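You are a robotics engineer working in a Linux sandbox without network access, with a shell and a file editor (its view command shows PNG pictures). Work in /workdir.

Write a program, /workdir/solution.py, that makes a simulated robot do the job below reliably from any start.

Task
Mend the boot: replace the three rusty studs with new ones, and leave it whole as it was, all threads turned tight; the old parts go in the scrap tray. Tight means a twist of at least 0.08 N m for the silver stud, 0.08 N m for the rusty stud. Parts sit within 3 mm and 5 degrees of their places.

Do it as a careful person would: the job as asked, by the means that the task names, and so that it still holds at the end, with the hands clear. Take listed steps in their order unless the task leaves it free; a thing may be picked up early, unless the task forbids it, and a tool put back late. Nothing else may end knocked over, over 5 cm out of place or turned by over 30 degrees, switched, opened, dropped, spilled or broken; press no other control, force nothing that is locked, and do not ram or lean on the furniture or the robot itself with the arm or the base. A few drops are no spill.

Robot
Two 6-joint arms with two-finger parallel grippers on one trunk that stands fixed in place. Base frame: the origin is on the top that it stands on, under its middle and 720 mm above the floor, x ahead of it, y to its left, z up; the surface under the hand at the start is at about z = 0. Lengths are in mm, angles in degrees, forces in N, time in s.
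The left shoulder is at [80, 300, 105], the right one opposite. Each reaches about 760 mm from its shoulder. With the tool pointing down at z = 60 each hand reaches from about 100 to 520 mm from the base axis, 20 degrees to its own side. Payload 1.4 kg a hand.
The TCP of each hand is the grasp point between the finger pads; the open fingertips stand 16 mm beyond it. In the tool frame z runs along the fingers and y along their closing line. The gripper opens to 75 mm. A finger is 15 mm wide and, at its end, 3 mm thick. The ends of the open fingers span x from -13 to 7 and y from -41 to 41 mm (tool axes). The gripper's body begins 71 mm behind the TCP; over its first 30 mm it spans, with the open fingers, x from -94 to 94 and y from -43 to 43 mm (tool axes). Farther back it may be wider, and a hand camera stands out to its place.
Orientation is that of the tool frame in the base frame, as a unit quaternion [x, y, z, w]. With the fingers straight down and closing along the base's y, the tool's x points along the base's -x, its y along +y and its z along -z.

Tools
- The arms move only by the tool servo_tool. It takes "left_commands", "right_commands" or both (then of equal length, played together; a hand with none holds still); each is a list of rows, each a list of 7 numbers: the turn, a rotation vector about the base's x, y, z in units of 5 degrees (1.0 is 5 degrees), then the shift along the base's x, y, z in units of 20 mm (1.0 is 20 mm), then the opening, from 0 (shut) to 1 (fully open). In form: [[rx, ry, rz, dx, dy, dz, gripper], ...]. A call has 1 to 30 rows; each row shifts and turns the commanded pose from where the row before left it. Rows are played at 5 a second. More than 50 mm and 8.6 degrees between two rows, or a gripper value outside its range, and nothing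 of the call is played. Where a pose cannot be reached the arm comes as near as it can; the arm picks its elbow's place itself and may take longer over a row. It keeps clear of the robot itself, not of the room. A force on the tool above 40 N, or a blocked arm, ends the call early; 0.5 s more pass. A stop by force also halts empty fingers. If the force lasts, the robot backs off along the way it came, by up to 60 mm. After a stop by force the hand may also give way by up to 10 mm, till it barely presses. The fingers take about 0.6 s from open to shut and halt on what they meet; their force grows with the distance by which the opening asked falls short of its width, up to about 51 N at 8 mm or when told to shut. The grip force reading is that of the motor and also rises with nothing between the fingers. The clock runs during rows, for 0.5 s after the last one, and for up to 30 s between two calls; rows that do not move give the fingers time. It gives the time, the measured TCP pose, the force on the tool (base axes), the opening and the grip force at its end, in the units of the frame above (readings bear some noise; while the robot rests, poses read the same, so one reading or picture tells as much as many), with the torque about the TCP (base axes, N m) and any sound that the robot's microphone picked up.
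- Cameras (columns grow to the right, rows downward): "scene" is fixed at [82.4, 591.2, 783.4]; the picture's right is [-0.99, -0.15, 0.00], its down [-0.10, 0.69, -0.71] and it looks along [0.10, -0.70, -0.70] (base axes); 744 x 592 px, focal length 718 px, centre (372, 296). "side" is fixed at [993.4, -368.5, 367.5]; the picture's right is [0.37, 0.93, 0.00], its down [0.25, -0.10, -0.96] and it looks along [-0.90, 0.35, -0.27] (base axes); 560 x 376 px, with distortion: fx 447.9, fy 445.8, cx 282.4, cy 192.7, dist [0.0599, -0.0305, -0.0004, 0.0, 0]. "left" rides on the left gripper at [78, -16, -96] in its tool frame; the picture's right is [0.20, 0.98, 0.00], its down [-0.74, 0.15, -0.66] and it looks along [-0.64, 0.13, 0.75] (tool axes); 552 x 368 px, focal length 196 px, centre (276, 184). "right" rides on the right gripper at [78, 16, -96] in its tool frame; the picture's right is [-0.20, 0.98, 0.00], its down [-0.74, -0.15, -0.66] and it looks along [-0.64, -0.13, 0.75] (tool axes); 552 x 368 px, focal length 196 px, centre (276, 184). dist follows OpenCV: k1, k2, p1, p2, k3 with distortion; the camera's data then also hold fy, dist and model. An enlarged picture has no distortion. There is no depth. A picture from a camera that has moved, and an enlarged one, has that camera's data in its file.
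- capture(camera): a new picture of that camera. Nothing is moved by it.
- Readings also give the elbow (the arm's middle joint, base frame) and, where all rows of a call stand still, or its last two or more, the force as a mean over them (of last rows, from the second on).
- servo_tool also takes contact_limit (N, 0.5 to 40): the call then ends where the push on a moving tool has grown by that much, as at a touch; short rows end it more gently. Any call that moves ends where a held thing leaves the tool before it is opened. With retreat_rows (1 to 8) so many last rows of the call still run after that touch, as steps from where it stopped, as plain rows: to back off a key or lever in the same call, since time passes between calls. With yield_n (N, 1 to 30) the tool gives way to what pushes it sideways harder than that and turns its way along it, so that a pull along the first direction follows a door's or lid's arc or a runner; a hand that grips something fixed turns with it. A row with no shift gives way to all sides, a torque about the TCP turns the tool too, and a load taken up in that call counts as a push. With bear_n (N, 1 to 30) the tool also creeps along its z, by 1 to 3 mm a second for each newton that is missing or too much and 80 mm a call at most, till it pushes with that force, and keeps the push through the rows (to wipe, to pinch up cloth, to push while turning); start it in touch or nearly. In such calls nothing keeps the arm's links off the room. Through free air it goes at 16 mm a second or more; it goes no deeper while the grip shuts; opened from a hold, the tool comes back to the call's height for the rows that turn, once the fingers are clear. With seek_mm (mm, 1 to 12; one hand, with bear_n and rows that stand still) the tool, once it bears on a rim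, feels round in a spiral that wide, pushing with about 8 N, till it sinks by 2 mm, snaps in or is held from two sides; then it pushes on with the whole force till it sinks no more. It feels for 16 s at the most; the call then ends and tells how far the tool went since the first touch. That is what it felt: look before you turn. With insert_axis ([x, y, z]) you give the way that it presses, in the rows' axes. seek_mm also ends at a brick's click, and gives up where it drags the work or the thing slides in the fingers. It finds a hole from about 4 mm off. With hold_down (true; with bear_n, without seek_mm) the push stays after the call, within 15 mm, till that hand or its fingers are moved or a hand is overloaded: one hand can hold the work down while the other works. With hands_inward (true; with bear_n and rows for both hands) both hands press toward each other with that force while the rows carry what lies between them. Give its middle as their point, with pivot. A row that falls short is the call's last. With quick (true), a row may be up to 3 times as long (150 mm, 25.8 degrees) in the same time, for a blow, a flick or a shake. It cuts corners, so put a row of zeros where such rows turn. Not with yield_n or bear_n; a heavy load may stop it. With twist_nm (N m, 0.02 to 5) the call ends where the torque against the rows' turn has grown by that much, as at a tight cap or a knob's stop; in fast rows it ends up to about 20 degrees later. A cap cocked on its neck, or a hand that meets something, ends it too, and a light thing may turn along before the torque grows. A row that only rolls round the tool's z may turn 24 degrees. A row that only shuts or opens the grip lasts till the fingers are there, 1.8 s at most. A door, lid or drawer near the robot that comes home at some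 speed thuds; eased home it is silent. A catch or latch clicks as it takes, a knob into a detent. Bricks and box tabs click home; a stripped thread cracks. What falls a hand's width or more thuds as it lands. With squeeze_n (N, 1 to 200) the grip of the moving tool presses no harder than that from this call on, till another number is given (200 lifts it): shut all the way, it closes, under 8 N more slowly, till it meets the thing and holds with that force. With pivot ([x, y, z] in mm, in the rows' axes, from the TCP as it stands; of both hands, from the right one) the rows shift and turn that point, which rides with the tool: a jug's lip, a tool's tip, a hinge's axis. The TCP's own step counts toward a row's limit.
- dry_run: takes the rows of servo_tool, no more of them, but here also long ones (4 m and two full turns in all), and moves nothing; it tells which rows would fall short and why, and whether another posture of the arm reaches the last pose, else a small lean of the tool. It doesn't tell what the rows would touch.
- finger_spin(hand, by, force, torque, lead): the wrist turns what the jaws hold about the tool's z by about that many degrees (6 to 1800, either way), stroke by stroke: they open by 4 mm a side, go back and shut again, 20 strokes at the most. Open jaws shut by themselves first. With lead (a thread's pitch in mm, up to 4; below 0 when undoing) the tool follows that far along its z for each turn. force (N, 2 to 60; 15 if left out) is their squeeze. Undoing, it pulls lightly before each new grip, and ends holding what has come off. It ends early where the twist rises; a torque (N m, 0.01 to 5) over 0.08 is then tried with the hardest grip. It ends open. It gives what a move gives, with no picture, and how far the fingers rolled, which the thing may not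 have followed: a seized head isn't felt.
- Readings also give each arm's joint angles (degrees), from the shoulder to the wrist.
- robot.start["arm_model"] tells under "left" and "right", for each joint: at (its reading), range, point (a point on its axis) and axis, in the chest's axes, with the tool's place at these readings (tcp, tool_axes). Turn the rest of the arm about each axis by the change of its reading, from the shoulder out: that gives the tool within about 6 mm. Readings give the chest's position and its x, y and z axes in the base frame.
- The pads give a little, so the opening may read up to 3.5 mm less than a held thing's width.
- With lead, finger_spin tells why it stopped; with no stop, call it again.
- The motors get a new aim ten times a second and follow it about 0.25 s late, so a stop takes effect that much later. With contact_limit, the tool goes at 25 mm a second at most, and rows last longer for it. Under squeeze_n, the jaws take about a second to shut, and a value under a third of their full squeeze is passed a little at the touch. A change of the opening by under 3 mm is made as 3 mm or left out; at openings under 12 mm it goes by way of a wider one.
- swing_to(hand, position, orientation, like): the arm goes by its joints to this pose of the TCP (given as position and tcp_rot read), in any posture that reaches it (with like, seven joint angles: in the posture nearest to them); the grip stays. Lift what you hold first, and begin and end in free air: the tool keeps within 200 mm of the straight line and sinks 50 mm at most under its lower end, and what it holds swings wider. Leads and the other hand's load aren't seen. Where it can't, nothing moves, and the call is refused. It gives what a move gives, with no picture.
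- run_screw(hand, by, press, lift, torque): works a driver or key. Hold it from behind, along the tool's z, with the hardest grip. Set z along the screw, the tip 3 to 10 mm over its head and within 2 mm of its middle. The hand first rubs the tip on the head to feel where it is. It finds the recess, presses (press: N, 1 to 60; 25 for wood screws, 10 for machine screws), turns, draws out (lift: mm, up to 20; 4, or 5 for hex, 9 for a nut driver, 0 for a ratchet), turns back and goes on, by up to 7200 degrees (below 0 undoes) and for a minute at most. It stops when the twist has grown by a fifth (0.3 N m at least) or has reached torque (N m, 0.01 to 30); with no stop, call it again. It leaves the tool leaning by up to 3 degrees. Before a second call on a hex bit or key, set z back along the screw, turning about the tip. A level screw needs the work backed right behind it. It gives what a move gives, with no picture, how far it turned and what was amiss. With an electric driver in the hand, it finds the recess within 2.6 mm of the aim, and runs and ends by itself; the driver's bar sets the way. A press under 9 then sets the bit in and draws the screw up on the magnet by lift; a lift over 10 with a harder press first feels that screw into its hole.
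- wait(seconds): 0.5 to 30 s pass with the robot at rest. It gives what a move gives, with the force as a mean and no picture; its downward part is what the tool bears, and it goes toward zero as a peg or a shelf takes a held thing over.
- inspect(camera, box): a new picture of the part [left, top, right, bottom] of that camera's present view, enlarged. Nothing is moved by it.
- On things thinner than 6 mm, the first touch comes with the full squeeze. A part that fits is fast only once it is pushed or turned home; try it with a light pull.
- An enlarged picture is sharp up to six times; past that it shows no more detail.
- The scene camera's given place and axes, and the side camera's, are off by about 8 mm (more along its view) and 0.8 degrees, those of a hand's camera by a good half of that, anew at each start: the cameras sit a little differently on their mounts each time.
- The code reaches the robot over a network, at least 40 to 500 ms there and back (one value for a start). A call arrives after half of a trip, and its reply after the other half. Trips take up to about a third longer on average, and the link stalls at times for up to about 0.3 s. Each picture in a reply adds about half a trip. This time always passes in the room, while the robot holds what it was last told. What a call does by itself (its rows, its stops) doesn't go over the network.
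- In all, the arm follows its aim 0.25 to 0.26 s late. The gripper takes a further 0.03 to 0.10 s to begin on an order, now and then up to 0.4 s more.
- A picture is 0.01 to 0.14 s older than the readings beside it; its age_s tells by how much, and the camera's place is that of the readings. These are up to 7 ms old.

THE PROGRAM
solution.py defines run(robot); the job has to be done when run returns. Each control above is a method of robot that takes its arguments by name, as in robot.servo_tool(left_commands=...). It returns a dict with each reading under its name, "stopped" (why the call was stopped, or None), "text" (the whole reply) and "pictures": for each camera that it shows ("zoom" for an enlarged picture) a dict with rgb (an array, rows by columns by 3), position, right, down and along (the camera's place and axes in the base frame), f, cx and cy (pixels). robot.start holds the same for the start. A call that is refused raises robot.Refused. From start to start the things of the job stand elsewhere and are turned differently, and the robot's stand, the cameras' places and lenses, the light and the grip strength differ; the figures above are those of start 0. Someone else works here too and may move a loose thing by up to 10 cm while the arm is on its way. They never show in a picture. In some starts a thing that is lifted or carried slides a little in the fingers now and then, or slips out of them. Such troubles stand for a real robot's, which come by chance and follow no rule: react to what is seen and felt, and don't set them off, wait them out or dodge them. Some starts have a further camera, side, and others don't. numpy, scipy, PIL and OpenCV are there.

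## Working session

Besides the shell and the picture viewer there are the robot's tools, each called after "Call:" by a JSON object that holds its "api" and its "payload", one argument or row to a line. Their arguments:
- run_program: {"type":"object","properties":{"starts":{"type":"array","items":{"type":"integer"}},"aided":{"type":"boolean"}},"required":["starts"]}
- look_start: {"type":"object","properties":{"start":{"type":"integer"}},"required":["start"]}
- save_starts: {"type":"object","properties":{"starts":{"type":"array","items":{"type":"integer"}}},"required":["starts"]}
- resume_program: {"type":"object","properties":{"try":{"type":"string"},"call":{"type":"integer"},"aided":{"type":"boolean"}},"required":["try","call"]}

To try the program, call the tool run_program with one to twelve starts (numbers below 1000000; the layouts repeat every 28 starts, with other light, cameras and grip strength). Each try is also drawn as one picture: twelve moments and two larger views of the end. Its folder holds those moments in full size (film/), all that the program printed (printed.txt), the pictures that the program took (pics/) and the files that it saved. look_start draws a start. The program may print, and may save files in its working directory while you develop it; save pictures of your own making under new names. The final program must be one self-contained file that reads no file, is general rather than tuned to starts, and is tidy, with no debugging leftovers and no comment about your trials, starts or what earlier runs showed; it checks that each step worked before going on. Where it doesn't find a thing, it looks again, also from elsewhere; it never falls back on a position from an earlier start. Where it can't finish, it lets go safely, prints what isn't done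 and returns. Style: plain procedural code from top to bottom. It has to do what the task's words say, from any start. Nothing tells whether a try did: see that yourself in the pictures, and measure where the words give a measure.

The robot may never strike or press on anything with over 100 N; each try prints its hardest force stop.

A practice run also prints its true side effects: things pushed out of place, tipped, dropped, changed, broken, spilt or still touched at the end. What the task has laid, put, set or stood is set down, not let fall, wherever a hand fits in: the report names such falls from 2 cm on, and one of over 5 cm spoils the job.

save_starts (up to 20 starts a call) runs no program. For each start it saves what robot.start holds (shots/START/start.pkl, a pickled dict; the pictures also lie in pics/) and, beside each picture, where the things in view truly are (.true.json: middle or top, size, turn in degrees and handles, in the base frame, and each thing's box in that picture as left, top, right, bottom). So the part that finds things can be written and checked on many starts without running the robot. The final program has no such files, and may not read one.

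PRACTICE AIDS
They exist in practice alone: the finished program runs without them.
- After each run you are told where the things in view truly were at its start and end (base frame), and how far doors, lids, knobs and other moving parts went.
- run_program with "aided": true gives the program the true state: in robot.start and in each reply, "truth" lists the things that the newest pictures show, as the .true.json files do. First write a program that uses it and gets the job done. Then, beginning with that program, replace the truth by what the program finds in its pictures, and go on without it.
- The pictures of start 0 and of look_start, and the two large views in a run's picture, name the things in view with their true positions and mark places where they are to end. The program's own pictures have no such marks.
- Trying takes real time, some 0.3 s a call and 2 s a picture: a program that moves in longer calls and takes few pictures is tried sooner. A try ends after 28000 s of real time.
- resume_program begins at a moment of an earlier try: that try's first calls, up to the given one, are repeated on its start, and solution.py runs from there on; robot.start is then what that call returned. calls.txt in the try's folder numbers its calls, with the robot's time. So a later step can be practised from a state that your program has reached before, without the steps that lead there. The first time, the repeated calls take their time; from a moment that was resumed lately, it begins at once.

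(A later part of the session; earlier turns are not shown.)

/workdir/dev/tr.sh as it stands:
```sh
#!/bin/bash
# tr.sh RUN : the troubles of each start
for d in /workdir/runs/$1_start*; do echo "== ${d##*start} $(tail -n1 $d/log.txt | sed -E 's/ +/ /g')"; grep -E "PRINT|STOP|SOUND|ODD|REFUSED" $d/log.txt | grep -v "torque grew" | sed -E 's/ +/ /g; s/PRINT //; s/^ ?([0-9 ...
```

Call:
{"api": "run_program", "payload": {
  "starts": [598,626,607,635,517,522,533,510,511,512,513,515]
}}

```text
start 598: the program ran to its end; ended at 2477 s after 1823 calls; force stops 0; side effects: none; picture: runs/049_start598/film.png
truly, at the start (base frame, mm): football boot middle [194.0, 32.0, 57.0], turned -69.0 degrees; silver stud middle [190.0, -395.0, 9.0], turned -66.0 degrees; silver stud middle [179.0, 132.0, 120.0], turned -69.0 degrees; silver stud middle [175.0, -2.0, 120.0], turned -69.0 degrees; silver stud middle [213.0, -152.0, 17.0], turned -88.0 degrees; silver stud middle [310.0, -107.0, 9.0], turned -2.0 degrees; silver stud middle [247.0, -35.0, 120.0], turned -69.0 degrees; rusty stud middle [139.0, 116.0, 120.0], turned -69.0 degrees; rusty stud middle [231.0, 20.0, 120.0], turned -69.0 degrees; rusty stud middle [199.0, -53.0, 120.0], turned -69.0 degrees; scrap tray top [327.0, -253.0, 12.0], turned -95.0 degrees; black right sandal middle [366.0, 360.0, 40.0], turned 136.0 degrees; scrap tray middle [327.0, -253.0, 19.0], turned -95.0 degrees; pale blue toothbrush middle [365.0, 191.0, 7.0], turned 95.0 degrees; black sandal sole middle [503.0, -286.0, 15.0], turned -91.0 degrees; stud board middle [288.0, -250.0, 9.0], turned -95.0 degrees
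truly, at the end (base frame, mm): football boot middle [192.0, 30.0, 57.0], turned -70.0 degrees; silver stud middle [229.0, 17.0, 120.0], turned -110.0 degrees; silver stud middle [179.0, 130.0, 120.0], turned -70.0 degrees; silver stud middle [172.0, -3.0, 120.0], turned -70.0 degrees; silver stud middle [197.0, -52.0, 126.0], turned 122.0 degrees; silver stud middle [139.0, 116.0, 120.0], turned -60.0 degrees; silver stud middle [244.0, -38.0, 120.0], turned -70.0 degrees; rusty stud middle [337.0, -253.0, 24.0], turned 10.0 degrees; rusty stud middle [312.0, -289.0, 24.0], turned 130.0 degrees; rusty stud middle [302.0, -208.0, 21.0], turned 33.0 degrees; scrap tray top [329.0, -254.0, 12.0], turned -95.0 degrees; scrap tray middle [329.0, -254.0, 19.0], turned -95.0 degrees; stud board middle [289.0, -250.0, 9.0], turned -96.0 degrees; cream brush cup middle [260.0, -470.0, 48.0], turned -90.0 degrees; black right sandal middle [366.0, 360.0, 40.0], turned 136.0 degrees; sponge middle [400.0, -510.0, 16.0]
truly, parts that move: steel pump dish slides from 0 (shut) to 6 (open) mm: -0 at the start, -0 to -0 on the way, -0 at the end
[1823] troubles 8: Not done: seat 5 has no tight new stud

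start 626: the program ran to its end; ended at 1801 s after 1251 calls; force stops 0; side effects: none; picture: runs/049_start626/film.png
truly, at the start (base frame, mm): football boot middle [194.0, 32.0, 57.0], turned -69.0 degrees; silver stud middle [190.0, -395.0, 9.0], turned -66.0 degrees; silver stud middle [179.0, 132.0, 120.0], turned -69.0 degrees; silver stud middle [175.0, -2.0, 120.0], turned -69.0 degrees; silver stud middle [213.0, -152.0, 17.0], turned -88.0 degrees; silver stud middle [310.0, -107.0, 9.0], turned -2.0 degrees; silver stud middle [247.0, -35.0, 120.0], turned -69.0 degrees; rusty stud middle [139.0, 116.0, 120.0], turned -69.0 degrees; rusty stud middle [231.0, 20.0, 120.0], turned -69.0 degrees; rusty stud middle [199.0, -53.0, 120.0], turned -69.0 degrees; scrap tray top [327.0, -253.0, 12.0], turned -95.0 degrees; black right sandal middle [366.0, 360.0, 40.0], turned 136.0 degrees; scrap tray middle [327.0, -253.0, 19.0], turned -95.0 degrees; pale blue toothbrush middle [365.0, 191.0, 7.0], turned 95.0 degrees; black sandal sole middle [503.0, -286.0, 15.0], turned -91.0 degrees; stud board middle [288.0, -250.0, 9.0], turned -95.0 degrees
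truly, at the end (base frame, mm): football boot middle [194.0, 32.0, 57.0], turned -69.0 degrees; silver stud middle [139.0, 117.0, 120.0], turned -119.0 degrees; silver stud middle [179.0, 132.0, 120.0], turned -69.0 degrees; silver stud middle [175.0, -1.0, 120.0], turned -69.0 degrees; silver stud middle [231.0, 20.0, 120.0], turned -112.0 degrees; silver stud middle [198.0, -53.0, 120.0], turned 141.0 degrees; silver stud middle [247.0, -35.0, 120.0], turned -69.0 degrees; rusty stud middle [331.0, -253.0, 21.0], turned 59.0 degrees; rusty stud middle [303.0, -212.0, 21.0], turned 42.0 degrees; rusty stud middle [345.0, -215.0, 21.0], turned 61.0 degrees; scrap tray top [329.0, -254.0, 12.0], turned -96.0 degrees; scrap tray middle [329.0, -254.0, 19.0], turned -96.0 degrees; stud board middle [290.0, -250.0, 9.0], turned -96.0 degrees; cream brush cup middle [260.0, -470.0, 48.0], turned -90.0 degrees; black right sandal middle [366.0, 360.0, 40.0], turned 136.0 degrees; sponge middle [400.0, -510.0, 16.0]
truly, parts that move: steel pump dish slides from 0 (shut) to 6 (open) mm: -0 at the start, -0 to -0 on the way, -0 at the end
[1251] troubles 2: The boot is mended.

start 607: the program ran to its end; ended at 1514 s after 1027 calls; force stops 0; side effects: none; picture: runs/049_start607/film.png
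truly, at the start (base frame, mm): football boot middle [131.0, 11.0, 57.0], turned -96.0 degrees; silver stud middle [239.0, -259.0, 17.0], turned -174.0 degrees; silver stud middle [162.0, 107.0, 120.0], turned -96.0 degrees; silver stud middle [99.0, -11.0, 120.0], turned -96.0 degrees; silver stud middle [314.0, -169.0, 9.0], turned 53.0 degrees; silver stud middle [269.0, -155.0, 9.0], turned -65.0 degrees; silver stud middle [149.0, -73.0, 120.0], turned -96.0 degrees; rusty stud middle [120.0, 111.0, 120.0], turned -96.0 degrees; rusty stud middle [159.0, -17.0, 120.0], turned -96.0 degrees; rusty stud middle [97.0, -68.0, 120.0], turned -96.0 degrees; scrap tray top [318.0, -326.0, 12.0], turned -91.0 degrees; black right sandal middle [366.0, 310.0, 40.0], turned 136.0 degrees; scrap tray middle [318.0, -326.0, 19.0], turned -91.0 degrees; stud board middle [278.0, -326.0, 9.0], turned -91.0 degrees; black sandal sole middle [529.0, -332.0, 15.0], turned -99.0 degrees; steel pump dish middle [580.0, 292.0, 95.0], slid to -0.0 (shut 0.0, open 6.0)
truly, at the end (base frame, mm): football boot middle [131.0, 11.0, 57.0], turned -96.0 degrees; silver stud middle [97.0, -67.0, 120.0], turned -104.0 degrees; silver stud middle [162.0, 107.0, 120.0], turned -96.0 degrees; silver stud middle [98.0, -10.0, 120.0], turned -96.0 degrees; silver stud middle [119.0, 111.0, 120.0], turned 172.0 degrees; silver stud middle [158.0, -16.0, 120.0], turned -128.0 degrees; silver stud middle [148.0, -73.0, 120.0], turned -96.0 degrees; rusty stud middle [285.0, -324.0, 21.0], turned 63.0 degrees; rusty stud middle [295.0, -373.0, 21.0], turned 163.0 degrees; rusty stud middle [337.0, -302.0, 21.0], turned 16.0 degrees; scrap tray top [318.0, -329.0, 12.0], turned -89.0 degrees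; stud board middle [278.0, -326.0, 9.0], turned -91.0 degrees; scrap tray middle [318.0, -329.0, 19.0], turned -89.0 degrees; black right sandal middle [366.0, 310.0, 40.0], turned 136.0 degrees; cream brush cup middle [260.0, -520.0, 48.0], turned -90.0 degrees; cotton swab middle [518.0, 439.0, 27.0], turned -74.0 degrees
truly, parts that move: steel pump dish slides from 0 (shut) to 6 (open) mm: -0 at the start, -0 to -0 on the way, -0 at the end
[1027] troubles 1: The boot is mended.

start 635: the program ran to its end; ended at 1556 s after 1017 calls; force stops 0; side effects: none; picture: runs/049_start635/film.png
truly, at the start (base frame, mm): football boot middle [131.0, 11.0, 57.0], turned -96.0 degrees; silver stud middle [239.0, -259.0, 17.0], turned -174.0 degrees; silver stud middle [162.0, 107.0, 120.0], turned -96.0 degrees; silver stud middle [99.0, -11.0, 120.0], turned -96.0 degrees; silver stud middle [314.0, -169.0, 9.0], turned 53.0 degrees; silver stud middle [269.0, -155.0, 9.0], turned -65.0 degrees; silver stud middle [149.0, -73.0, 120.0], turned -96.0 degrees; rusty stud middle [120.0, 111.0, 120.0], turned -96.0 degrees; rusty stud middle [159.0, -17.0, 120.0], turned -96.0 degrees; rusty stud middle [97.0, -68.0, 120.0], turned -96.0 degrees; scrap tray top [318.0, -326.0, 12.0], turned -91.0 degrees; black right sandal middle [366.0, 310.0, 40.0], turned 136.0 degrees; scrap tray middle [318.0, -326.0, 19.0], turned -91.0 degrees; stud board middle [278.0, -326.0, 9.0], turned -91.0 degrees; black sandal sole middle [529.0, -332.0, 15.0], turned -99.0 degrees; steel pump dish middle [580.0, 292.0, 95.0], slid to -0.0 (shut 0.0, open 6.0)
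truly, at the end (base frame, mm): football boot middle [130.0, 11.0, 57.0], turned -96.0 degrees; silver stud middle [95.0, -67.0, 120.0], turned -102.0 degrees; silver stud middle [163.0, 107.0, 120.0], turned -96.0 degrees; silver stud middle [98.0, -10.0, 120.0], turned -96.0 degrees; silver stud middle [120.0, 112.0, 120.0], turned 162.0 degrees; silver stud middle [157.0, -16.0, 120.0], turned -143.0 degrees; silver stud middle [147.0, -73.0, 120.0], turned -96.0 degrees; rusty stud middle [315.0, -339.0, 21.0], turned 62.0 degrees; rusty stud middle [302.0, -285.0, 24.0], turned 114.0 degrees; rusty stud middle [342.0, -306.0, 24.0], turned 115.0 degrees; scrap tray top [318.0, -326.0, 12.0], turned -91.0 degrees; stud board middle [278.0, -326.0, 9.0], turned -91.0 degrees; scrap tray middle [318.0, -326.0, 19.0], turned -91.0 degrees; black right sandal middle [366.0, 310.0, 40.0], turned 136.0 degrees; cream brush cup middle [260.0, -520.0, 48.0], turned -90.0 degrees; cotton swab middle [515.0, 446.0, 23.0], turned -99.0 degrees
truly, parts that move: steel pump dish slides from 0 (shut) to 6 (open) mm: -0 at the start, -0 to -0 on the way, -0 at the end
[1017] troubles 0: The boot is mended.

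start 517: the program ran to its end; ended at 1243 s after 864 calls; force stops 0; side effects: none; picture: runs/049_start517/film.png
truly, at the start (base frame, mm): football boot middle [165.0, -2.0, 57.0], turned -78.0 degrees; silver stud middle [245.0, -339.0, 17.0], turned 172.0 degrees; silver stud middle [165.0, 99.0, 120.0], turned -78.0 degrees; silver stud middle [141.0, -32.0, 120.0], turned -78.0 degrees; silver stud middle [444.0, -260.0, 9.0], turned 141.0 degrees; silver stud middle [334.0, -205.0, 9.0], turned -75.0 degrees; silver stud middle [208.0, -76.0, 120.0], turned -78.0 degrees; rusty stud middle [123.0, 90.0, 120.0], turned -78.0 degrees; rusty stud middle [200.0, -19.0, 120.0], turned -78.0 degrees; rusty stud middle [157.0, -87.0, 120.0], turned -78.0 degrees; scrap tray top [370.0, -380.0, 12.0], turned -114.0 degrees; black right sandal middle [416.0, 260.0, 40.0], turned 136.0 degrees; scrap tray middle [370.0, -380.0, 19.0], turned -114.0 degrees; stud board middle [347.0, -372.0, 9.0], turned -114.0 degrees; cotton swab middle [568.0, 389.0, 27.0], turned -74.0 degrees; pale blue toothbrush middle [415.0, 91.0, 7.0], turned 95.0 degrees
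truly, at the end (base frame, mm): football boot middle [165.0, -2.0, 57.0], turned -78.0 degrees; silver stud middle [199.0, -20.0, 120.0], turned 170.0 degrees; silver stud middle [165.0, 99.0, 120.0], turned -78.0 degrees; silver stud middle [141.0, -32.0, 120.0], turned -78.0 degrees; silver stud middle [156.0, -87.0, 120.0], turned 177.0 degrees; silver stud middle [123.0, 90.0, 120.0], turned -123.0 degrees; silver stud middle [207.0, -76.0, 120.0], turned -78.0 degrees; rusty stud middle [340.0, -393.0, 21.0], turned 55.0 degrees; rusty stud middle [377.0, -361.0, 24.0], turned 106.0 degrees; rusty stud middle [370.0, -397.0, 21.0], turned 46.0 degrees; scrap tray top [370.0, -380.0, 12.0], turned -114.0 degrees; stud board middle [347.0, -372.0, 9.0], turned -114.0 degrees; scrap tray middle [370.0, -380.0, 19.0], turned -114.0 degrees; cream brush cup middle [310.0, -570.0, 48.0], turned -90.0 degrees; black right sandal middle [416.0, 260.0, 40.0], turned 136.0 degrees; clear swab tub middle [585.0, 392.0, 35.0], turned -90.0 degrees
[864] troubles 0: The boot is mended.

start 522: the program ran to its end; ended at 1648 s after 1211 calls; force stops 0; side effects: none; picture: runs/049_start522/film.png
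truly, at the start (base frame, mm): football boot middle [134.0, 44.0, 57.0], turned -94.0 degrees; silver stud middle [371.0, -158.0, 9.0], turned 105.0 degrees; silver stud middle [163.0, 141.0, 120.0], turned -94.0 degrees; silver stud middle [103.0, 22.0, 120.0], turned -94.0 degrees; silver stud middle [223.0, -154.0, 9.0], turned 134.0 degrees; silver stud middle [210.0, -192.0, 9.0], turned -47.0 degrees; silver stud middle [155.0, -39.0, 120.0], turned -94.0 degrees; rusty stud middle [120.0, 144.0, 120.0], turned -94.0 degrees; rusty stud middle [163.0, 17.0, 120.0], turned -94.0 degrees; rusty stud middle [103.0, -36.0, 120.0], turned -94.0 degrees; scrap tray top [356.0, -320.0, 12.0], turned 11.0 degrees; scrap tray middle [356.0, -320.0, 19.0], turned 11.0 degrees; black right sandal middle [416.0, 360.0, 40.0], turned 136.0 degrees; stud board middle [327.0, -274.0, 9.0], turned -95.0 degrees; pale blue toothbrush middle [415.0, 191.0, 7.0], turned 95.0 degrees; cream brush cup middle [310.0, -470.0, 48.0], turned -90.0 degrees
truly, at the end (base frame, mm): football boot middle [134.0, 44.0, 57.0], turned -94.0 degrees; silver stud middle [102.0, -35.0, 120.0], turned -14.0 degrees; silver stud middle [163.0, 141.0, 120.0], turned -94.0 degrees; silver stud middle [102.0, 22.0, 120.0], turned -94.0 degrees; silver stud middle [120.0, 144.0, 120.0], turned 168.0 degrees; silver stud middle [162.0, 17.0, 120.0], turned -135.0 degrees; silver stud middle [154.0, -39.0, 120.0], turned -94.0 degrees; rusty stud middle [360.0, -320.0, 21.0], turned -114.0 degrees; rusty stud middle [319.0, -308.0, 24.0], turned 117.0 degrees; rusty stud middle [390.0, -325.0, 21.0], turned 23.0 degrees; scrap tray top [356.0, -320.0, 12.0], turned 11.0 degrees; scrap tray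 middle [356.0, -320.0, 19.0], turned 11.0 degrees; stud board middle [327.0, -274.0, 9.0], turned -95.0 degrees; cream brush cup middle [310.0, -470.0, 48.0], turned -90.0 degrees; black right sandal middle [416.0, 360.0, 40.0], turned 136.0 degrees; sponge middle [450.0, -510.0, 16.0]
truly, parts that move: steel pump dish slides from 0 (shut) to 6 (open) mm: -0 at the start, -0 to -0 on the way, -0 at the end
[1211] troubles 0: The boot is mended.

start 533: the program ran to its end; ended at 1832 s after 1379 calls; force stops 0; side effects: none; picture: runs/049_start533/film.png
truly, at the start (base frame, mm): football boot middle [153.0, -22.0, 57.0], turned -106.0 degrees; silver stud middle [209.0, -384.0, 9.0], turned -96.0 degrees; silver stud middle [201.0, 66.0, 120.0], turned -106.0 degrees; silver stud middle [117.0, -38.0, 120.0], turned -106.0 degrees; silver stud middle [320.0, -212.0, 9.0], turned -115.0 degrees; silver stud middle [249.0, -484.0, 9.0], turned -106.0 degrees; silver stud middle [156.0, -108.0, 120.0], turned -106.0 degrees; rusty stud middle [159.0, 78.0, 120.0], turned -106.0 degrees; rusty stud middle [175.0, -54.0, 120.0], turned -106.0 degrees; rusty stud middle [106.0, -94.0, 120.0], turned -106.0 degrees; scrap tray top [368.0, -349.0, 12.0], turned 49.0 degrees; black right sandal middle [416.0, 260.0, 40.0], turned 136.0 degrees; scrap tray middle [368.0, -349.0, 19.0], turned 49.0 degrees; stud board middle [332.0, -368.0, 9.0], turned -87.0 degrees; cotton swab middle [568.0, 389.0, 27.0], turned -74.0 degrees; pale blue toothbrush middle [415.0, 91.0, 7.0], turned 95.0 degrees
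truly, at the end (base frame, mm): football boot middle [153.0, -23.0, 57.0], turned -106.0 degrees; silver stud middle [175.0, -54.0, 120.0], turned -151.0 degrees; silver stud middle [201.0, 66.0, 120.0], turned -106.0 degrees; silver stud middle [117.0, -38.0, 120.0], turned -106.0 degrees; silver stud middle [159.0, 78.0, 120.0], turned 157.0 degrees; silver stud middle [106.0, -94.0, 120.0], turned -142.0 degrees; silver stud middle [155.0, -108.0, 120.0], turned -106.0 degrees; rusty stud middle [367.0, -354.0, 21.0], turned 102.0 degrees; rusty stud middle [378.0, -304.0, 24.0], turned 172.0 degrees; rusty stud middle [343.0, -380.0, 21.0], turned 82.0 degrees; scrap tray top [368.0, -349.0, 12.0], turned 49.0 degrees; stud board middle [332.0, -368.0, 9.0], turned -87.0 degrees; scrap tray middle [368.0, -349.0, 19.0], turned 49.0 degrees; black right sandal middle [416.0, 260.0, 40.0], turned 136.0 degrees; cream brush cup middle [310.0, -570.0, 48.0], turned -90.0 degrees; black sandal sole middle [563.0, -405.0, 15.0], turned -88.0 degrees
truly, parts that move: steel pump dish slides from 0 (shut) to 6 (open) mm: -0 at the start, -0 to -0 on the way, -0 at the end
[1379] troubles 2: The boot is mended.

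start 510: the program ran to its end; ended at 1307 s after 1118 calls; force stops 0; side effects: none; picture: runs/049_start510/film.png
truly, at the start (base frame, mm): football boot middle [225.0, 54.0, 57.0], turned -95.0 degrees; silver stud middle [218.0, -122.0, 9.0], turned 167.0 degrees; silver stud middle [255.0, 150.0, 120.0], turned -95.0 degrees; silver stud middle [193.0, 32.0, 120.0], turned -95.0 degrees; silver stud middle [204.0, -215.0, 9.0], turned -77.0 degrees; silver stud middle [264.0, -378.0, 9.0], turned 28.0 degrees; silver stud middle [243.0, -29.0, 120.0], turned -95.0 degrees; rusty stud middle [212.0, 154.0, 120.0], turned -95.0 degrees; rusty stud middle [252.0, 27.0, 120.0], turned -95.0 degrees; rusty stud middle [191.0, -25.0, 120.0], turned -95.0 degrees; scrap tray top [427.0, -214.0, 12.0], turned -81.0 degrees; black right sandal middle [416.0, 360.0, 40.0], turned 136.0 degrees; scrap tray middle [427.0, -214.0, 19.0], turned -81.0 degrees; stud board middle [388.0, -220.0, 9.0], turned -81.0 degrees; pale blue toothbrush middle [415.0, 191.0, 7.0], turned 95.0 degrees; cream brush cup middle [310.0, -470.0, 48.0], turned -90.0 degrees
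truly, at the end (base frame, mm): football boot middle [225.0, 54.0, 57.0], turned -95.0 degrees; silver stud middle [211.0, 154.0, 120.0], turned -143.0 degrees; silver stud middle [254.0, 151.0, 120.0], turned -95.0 degrees; silver stud middle [193.0, 32.0, 120.0], turned -95.0 degrees; silver stud middle [192.0, -25.0, 120.0], turned -140.0 degrees; silver stud middle [253.0, 27.0, 120.0], turned -133.0 degrees; silver stud middle [244.0, -29.0, 120.0], turned -95.0 degrees; rusty stud middle [421.0, -222.0, 21.0], turned -122.0 degrees; rusty stud middle [419.0, -173.0, 21.0], turned 7.0 degrees; rusty stud middle [436.0, -256.0, 21.0], turned 74.0 degrees; scrap tray top [428.0, -214.0, 12.0], turned -81.0 degrees; cream brush cup middle [310.0, -470.0, 48.0], turned -90.0 degrees; black right sandal middle [416.0, 360.0, 40.0], turned 136.0 degrees; stud board middle [388.0, -220.0, 9.0], turned -81.0 degrees; scrap tray middle [428.0, -214.0, 19.0], turned -81.0 degrees; sponge middle [450.0, -510.0, 16.0]
[1118] troubles 0: The boot is mended.

start 511: the program ran to its end; ended at 1424 s after 1099 calls; force stops 0; side effects: none; picture: runs/049_start511/film.png
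truly, at the start (base frame, mm): football boot middle [174.0, 46.0, 57.0], turned -62.0 degrees; silver stud middle [377.0, -119.0, 9.0], turned 95.0 degrees; silver stud middle [146.0, 143.0, 120.0], turned -62.0 degrees; silver stud middle [159.0, 10.0, 120.0], turned -62.0 degrees; silver stud middle [203.0, -228.0, 9.0], turned 71.0 degrees; silver stud middle [242.0, -190.0, 17.0], turned 145.0 degrees; silver stud middle [235.0, -13.0, 120.0], turned -62.0 degrees; rusty stud middle [108.0, 123.0, 120.0], turned -62.0 degrees; rusty stud middle [212.0, 39.0, 120.0], turned -62.0 degrees; rusty stud middle [190.0, -38.0, 120.0], turned -62.0 degrees; scrap tray top [388.0, -265.0, 12.0], turned -90.0 degrees; scrap tray middle [388.0, -265.0, 19.0], turned -90.0 degrees; black right sandal middle [416.0, 360.0, 40.0], turned 136.0 degrees; stud board middle [348.0, -265.0, 9.0], turned -90.0 degrees; pale blue toothbrush middle [415.0, 191.0, 7.0], turned 95.0 degrees; cream brush cup middle [310.0, -470.0, 48.0], turned -90.0 degrees
truly, at the end (base frame, mm): football boot middle [174.0, 46.0, 57.0], turned -62.0 degrees; silver stud middle [212.0, 38.0, 120.0], turned -98.0 degrees; silver stud middle [146.0, 143.0, 120.0], turned -62.0 degrees; silver stud middle [159.0, 10.0, 120.0], turned -62.0 degrees; silver stud middle [108.0, 122.0, 120.0], turned -117.0 degrees; silver stud middle [189.0, -38.0, 120.0], turned -161.0 degrees; silver stud middle [235.0, -14.0, 120.0], turned -62.0 degrees; rusty stud middle [367.0, -274.0, 22.0], turned 21.0 degrees; rusty stud middle [380.0, -224.0, 21.0], turned 150.0 degrees; rusty stud middle [392.0, -308.0, 21.0], turned 56.0 degrees; scrap tray top [388.0, -265.0, 12.0], turned -90.0 degrees; cream brush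 cup middle [310.0, -470.0, 48.0], turned -90.0 degrees; stud board middle [348.0, -265.0, 9.0], turned -90.0 degrees; scrap tray middle [388.0, -265.0, 19.0], turned -90.0 degrees; black right sandal middle [416.0, 360.0, 40.0], turned 136.0 degrees; sponge middle [450.0, -510.0, 16.0]
[1099] troubles 0: The boot is mended.

start 512: the program ran to its end; ended at 1907 s after 1232 calls; force stops 0; side effects: none; picture: runs/049_start512/film.png
truly, at the start (base frame, mm): football boot middle [236.0, 24.0, 57.0], turned -44.0 degrees; silver stud middle [214.0, -301.0, 10.0], turned 153.0 degrees; silver stud middle [180.0, 108.0, 120.0], turned -44.0 degrees; silver stud middle [232.0, -14.0, 120.0], turned -44.0 degrees; silver stud middle [211.0, -349.0, 9.0], turned -140.0 degrees; silver stud middle [227.0, -389.0, 9.0], turned 34.0 degrees; silver stud middle [312.0, -14.0, 120.0], turned -44.0 degrees; rusty stud middle [150.0, 78.0, 120.0], turned -44.0 degrees; rusty stud middle [274.0, 29.0, 120.0], turned -44.0 degrees; rusty stud middle [276.0, -51.0, 120.0], turned -44.0 degrees; scrap tray top [375.0, -255.0, 12.0], turned -90.0 degrees; scrap tray middle [375.0, -255.0, 19.0], turned -90.0 degrees; black right sandal middle [416.0, 360.0, 40.0], turned 136.0 degrees; stud board middle [335.0, -255.0, 9.0], turned -90.0 degrees; pale blue toothbrush middle [415.0, 191.0, 7.0], turned 95.0 degrees; cream brush cup middle [310.0, -470.0, 48.0], turned -90.0 degrees
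truly, at the end (base frame, mm): football boot middle [236.0, 24.0, 57.0], turned -44.0 degrees; silver stud middle [275.0, 29.0, 120.0], turned -120.0 degrees; silver stud middle [181.0, 108.0, 120.0], turned -44.0 degrees; silver stud middle [233.0, -14.0, 120.0], turned -44.0 degrees; silver stud middle [276.0, -51.0, 120.0], turned -180.0 degrees; silver stud middle [151.0, 78.0, 120.0], turned -158.0 degrees; silver stud middle [313.0, -14.0, 120.0], turned -44.0 degrees; rusty stud middle [364.0, -254.0, 21.0], turned -58.0 degrees; rusty stud middle [366.0, -290.0, 21.0], turned -53.0 degrees; rusty stud middle [376.0, -213.0, 21.0], turned -91.0 degrees; scrap tray top [375.0, -254.0, 12.0], turned -91.0 degrees; cream brush cup middle [310.0, -470.0, 48.0], turned -90.0 degrees; stud board middle [335.0, -253.0, 9.0], turned -91.0 degrees; scrap tray middle [375.0, -254.0, 19.0], turned -91.0 degrees; black right sandal middle [416.0, 360.0, 40.0], turned 136.0 degrees; sponge middle [450.0, -510.0, 16.0]
[1232] troubles 0: The boot is mended.

start 513: the program ran to its end; ended at 1310 s after 979 calls; force stops 0; side effects: none; picture: runs/049_start513/film.png
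truly, at the start (base frame, mm): football boot middle [223.0, 47.0, 57.0], turned -81.0 degrees; silver stud middle [307.0, -102.0, 9.0], turned -96.0 degrees; silver stud middle [229.0, 147.0, 120.0], turned -81.0 degrees; silver stud middle [198.0, 18.0, 120.0], turned -81.0 degrees; silver stud middle [235.0, -109.0, 9.0], turned -121.0 degrees; silver stud middle [280.0, -387.0, 9.0], turned -4.0 degrees; silver stud middle [262.0, -29.0, 120.0], turned -81.0 degrees; rusty stud middle [186.0, 140.0, 120.0], turned -81.0 degrees; rusty stud middle [257.0, 28.0, 120.0], turned -81.0 degrees; rusty stud middle [211.0, -38.0, 120.0], turned -81.0 degrees; scrap tray top [412.0, -237.0, 12.0], turned -97.0 degrees; black right sandal middle [416.0, 360.0, 40.0], turned 136.0 degrees; scrap tray middle [412.0, -237.0, 19.0], turned -97.0 degrees; stud board middle [373.0, -232.0, 9.0], turned -97.0 degrees; pale blue toothbrush middle [415.0, 191.0, 7.0], turned 95.0 degrees; cream brush cup middle [310.0, -470.0, 48.0], turned -90.0 degrees
truly, at the end (base frame, mm): football boot middle [224.0, 47.0, 57.0], turned -80.0 degrees; silver stud middle [212.0, -38.0, 120.0], turned -15.0 degrees; silver stud middle [228.0, 148.0, 120.0], turned -80.0 degrees; silver stud middle [198.0, 18.0, 120.0], turned -80.0 degrees; silver stud middle [257.0, 28.0, 120.0], turned 1.0 degrees; silver stud middle [186.0, 140.0, 120.0], turned -142.0 degrees; silver stud middle [263.0, -29.0, 120.0], turned -80.0 degrees; rusty stud middle [412.0, -240.0, 21.0], turned -179.0 degrees; rusty stud middle [403.0, -194.0, 21.0], turned 52.0 degrees; rusty stud middle [392.0, -272.0, 24.0], turned 112.0 degrees; scrap tray top [412.0, -237.0, 12.0], turned -97.0 degrees; cream brush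 cup middle [310.0, -470.0, 48.0], turned -90.0 degrees; stud board middle [372.0, -232.0, 9.0], turned -97.0 degrees; black right sandal middle [416.0, 360.0, 40.0], turned 136.0 degrees; scrap tray middle [412.0, -237.0, 19.0], turned -97.0 degrees; sponge middle [450.0, -510.0, 16.0]
[979] troubles 0: The boot is mended.

start 515: the program ran to its end; ended at 1287 s after 906 calls; force stops 0; side effects: none; picture: runs/049_start515/film.png
truly, at the start (base frame, mm): football boot middle [178.0, 94.0, 57.0], turned -87.0 degrees; silver stud middle [259.0, -266.0, 17.0], turned -127.0 degrees; silver stud middle [195.0, 193.0, 120.0], turned -87.0 degrees; silver stud middle [149.0, 68.0, 120.0], turned -87.0 degrees; silver stud middle [341.0, -363.0, 9.0], turned -99.0 degrees; silver stud middle [308.0, -335.0, 17.0], turned 76.0 degrees; silver stud middle [208.0, 14.0, 120.0], turned -87.0 degrees; rusty stud middle [152.0, 191.0, 120.0], turned -87.0 degrees; rusty stud middle [209.0, 71.0, 120.0], turned -87.0 degrees; rusty stud middle [156.0, 11.0, 120.0], turned -87.0 degrees; scrap tray top [419.0, -180.0, 12.0], turned 173.0 degrees; black right sandal middle [416.0, 360.0, 40.0], turned 136.0 degrees; stud board middle [372.0, -254.0, 9.0], turned -102.0 degrees; pale blue toothbrush middle [415.0, 191.0, 7.0], turned 95.0 degrees; scrap tray middle [419.0, -180.0, 19.0], turned 173.0 degrees; cream brush cup middle [310.0, -470.0, 48.0], turned -90.0 degrees
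truly, at the end (base frame, mm): football boot middle [178.0, 94.0, 57.0], turned -87.0 degrees; silver stud middle [151.0, 191.0, 120.0], turned -136.0 degrees; silver stud middle [194.0, 193.0, 120.0], turned -87.0 degrees; silver stud middle [149.0, 68.0, 120.0], turned -87.0 degrees; silver stud middle [209.0, 71.0, 120.0], turned 154.0 degrees; silver stud middle [156.0, 11.0, 120.0], turned -118.0 degrees; silver stud middle [208.0, 14.0, 120.0], turned -87.0 degrees; rusty stud middle [411.0, -177.0, 24.0], turned 18.0 degrees; rusty stud middle [434.0, -185.0, 21.0], turned 44.0 degrees; rusty stud middle [389.0, -193.0, 21.0], turned 136.0 degrees; scrap tray top [419.0, -180.0, 12.0], turned 173.0 degrees; cream brush cup middle [310.0, -470.0, 48.0], turned -90.0 degrees; stud board middle [372.0, -254.0, 9.0], turned -102.0 degrees; black right sandal middle [416.0, 360.0, 40.0], turned 136.0 degrees; scrap tray middle [419.0, -180.0, 19.0], turned 173.0 degrees; sponge middle [450.0, -510.0, 16.0]
truly, parts that move: steel pump dish slides from 0 (shut) to 6 (open) mm: -0 at the start, -0 to -0 on the way, -0 at the end
[906] troubles 0: The boot is mended.
```

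```bash
cd /workdir; W=170 dev/tr.sh 049; for d in runs/049_start*; do echo -n "$(basename $d) $(grep -c '> lay_down' $d/log.txt); "; done
```

```text
== 510 1118 1307 END real 2131 cpu 73
1118 The boot is mended.
== 511 1099 1424 END real 2293 cpu 74
1099 The boot is mended.
== 512 1232 1907 END real 2820 cpu 81
1232 The boot is mended.
== 513  979 1310 END real 2135 cpu 67
979 The boot is mended.
== 515  906 1287 END real 2117 cpu 84
906 The boot is mended.
== 517  864 1243 END real 2031 cpu 69
864 The boot is mended.
== 522 1211 1648 END real 2598 cpu 76
1211 The boot is mended.
== 533 1379 1832 END real 2794 cpu 103
437 STOP stopped in row 1 (right hand): the held thing left the tool; the commanded pose is now the measured one
437 put_in: stopped in row 1 (right hand): the held thing left the tool; the commanded pose is now the measured one
1157 put_in: the stud sits badly in the fingers
1379 The boot is mended.
== 598 1823 2476 END real 3924 cpu 826
986 put_in: the new stud is not on its seat
1103 put_in: the right hand fell short of its place
1287 put_in: no loose new stud is to be seen where it can be gripped
1396 STOP stopped in row 15 (right hand): the arm was blocked (upper arm on something outside); the commanded pose is now the measured one
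1396 ODD ['the right upper arm leant on something, up to 25 N', 'stopped in row 15 (right hand): the arm was blocked (upper arm on something outside); the commanded pose 
1396 put_in: stopped in row 15 (right hand): the arm was blocked (upper arm on something outside); the commanded pose is now the measured one
1397 ODD ['right hand out of reach, approached as far as the arm can: row 30 (row 30: joint 4 at its end (1 is at the shoulder); short by 18.0 mm and 2.0 degrees)', 'the 
1398 put_in: the right hand could not go where it was sent
1499 STOP stopped in row 15 (right hand): the arm was blocked (upper arm on something outside); the commanded pose is now the measured one
1499 ODD ['the right upper arm leant on something, up to 25 N', 'stopped in row 15 (right hand): the arm was blocked (upper arm on something outside); the commanded pose 
1499 put_in: stopped in row 15 (right hand): the arm was blocked (upper arm on something outside); the commanded pose is now the measured one
1500 ODD ['the right upper arm leant on something, up to 8 N']
1619 ODD ['the right upper arm leant on something, up to 13 N']
1623 ODD ['the right upper arm leant on something, up to 9 N']
1679 put_in: no loose new stud is to be seen where it can be gripped
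1819 STOP stopped in row 15 (right hand): the arm was blocked (upper arm on something outside); the commanded pose is now the measured one
1819 ODD ['the right upper arm leant on something, up to 24 N', 'stopped in row 15 (right hand): the arm was blocked (upper arm on something outside); the commanded pose 
1819 put_in: stopped in row 15 (right hand): the arm was blocked (upper arm on something outside); the commanded pose is now the measured one
1820 ODD ['the right upper arm leant on something, up to 11 N']
1823 Not done: seat 5 has no tight new stud
== 607 1027 1514 END real 2419 cpu 79
207 STOP stopped in row 8 (right hand): the held thing left the tool; the commanded pose is now the measured one
207 SOUND ['heard: thud']
207 take_out: stopped in row 8 (right hand): the held thing left the tool; the commanded pose is now the measured one
1027 The boot is mended.
== 626 1251 1801 END real 2773 cpu 134
597 put_in: there is no room to grip a stud
828 put_in: the stud sits badly in the fingers
1251 The boot is mended.
== 635 1017 1556 END real 2462 cpu 62
1017 The boot is mended.
049_start510 4; 049_start511 4; 049_start512 5; 049_start513 3; 049_start515 2; 049_start517 3; 049_start522 4; 049_start533 8; 049_start598 7; 049_start607 4; 049_start626 10; 049_start635 3; 
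```

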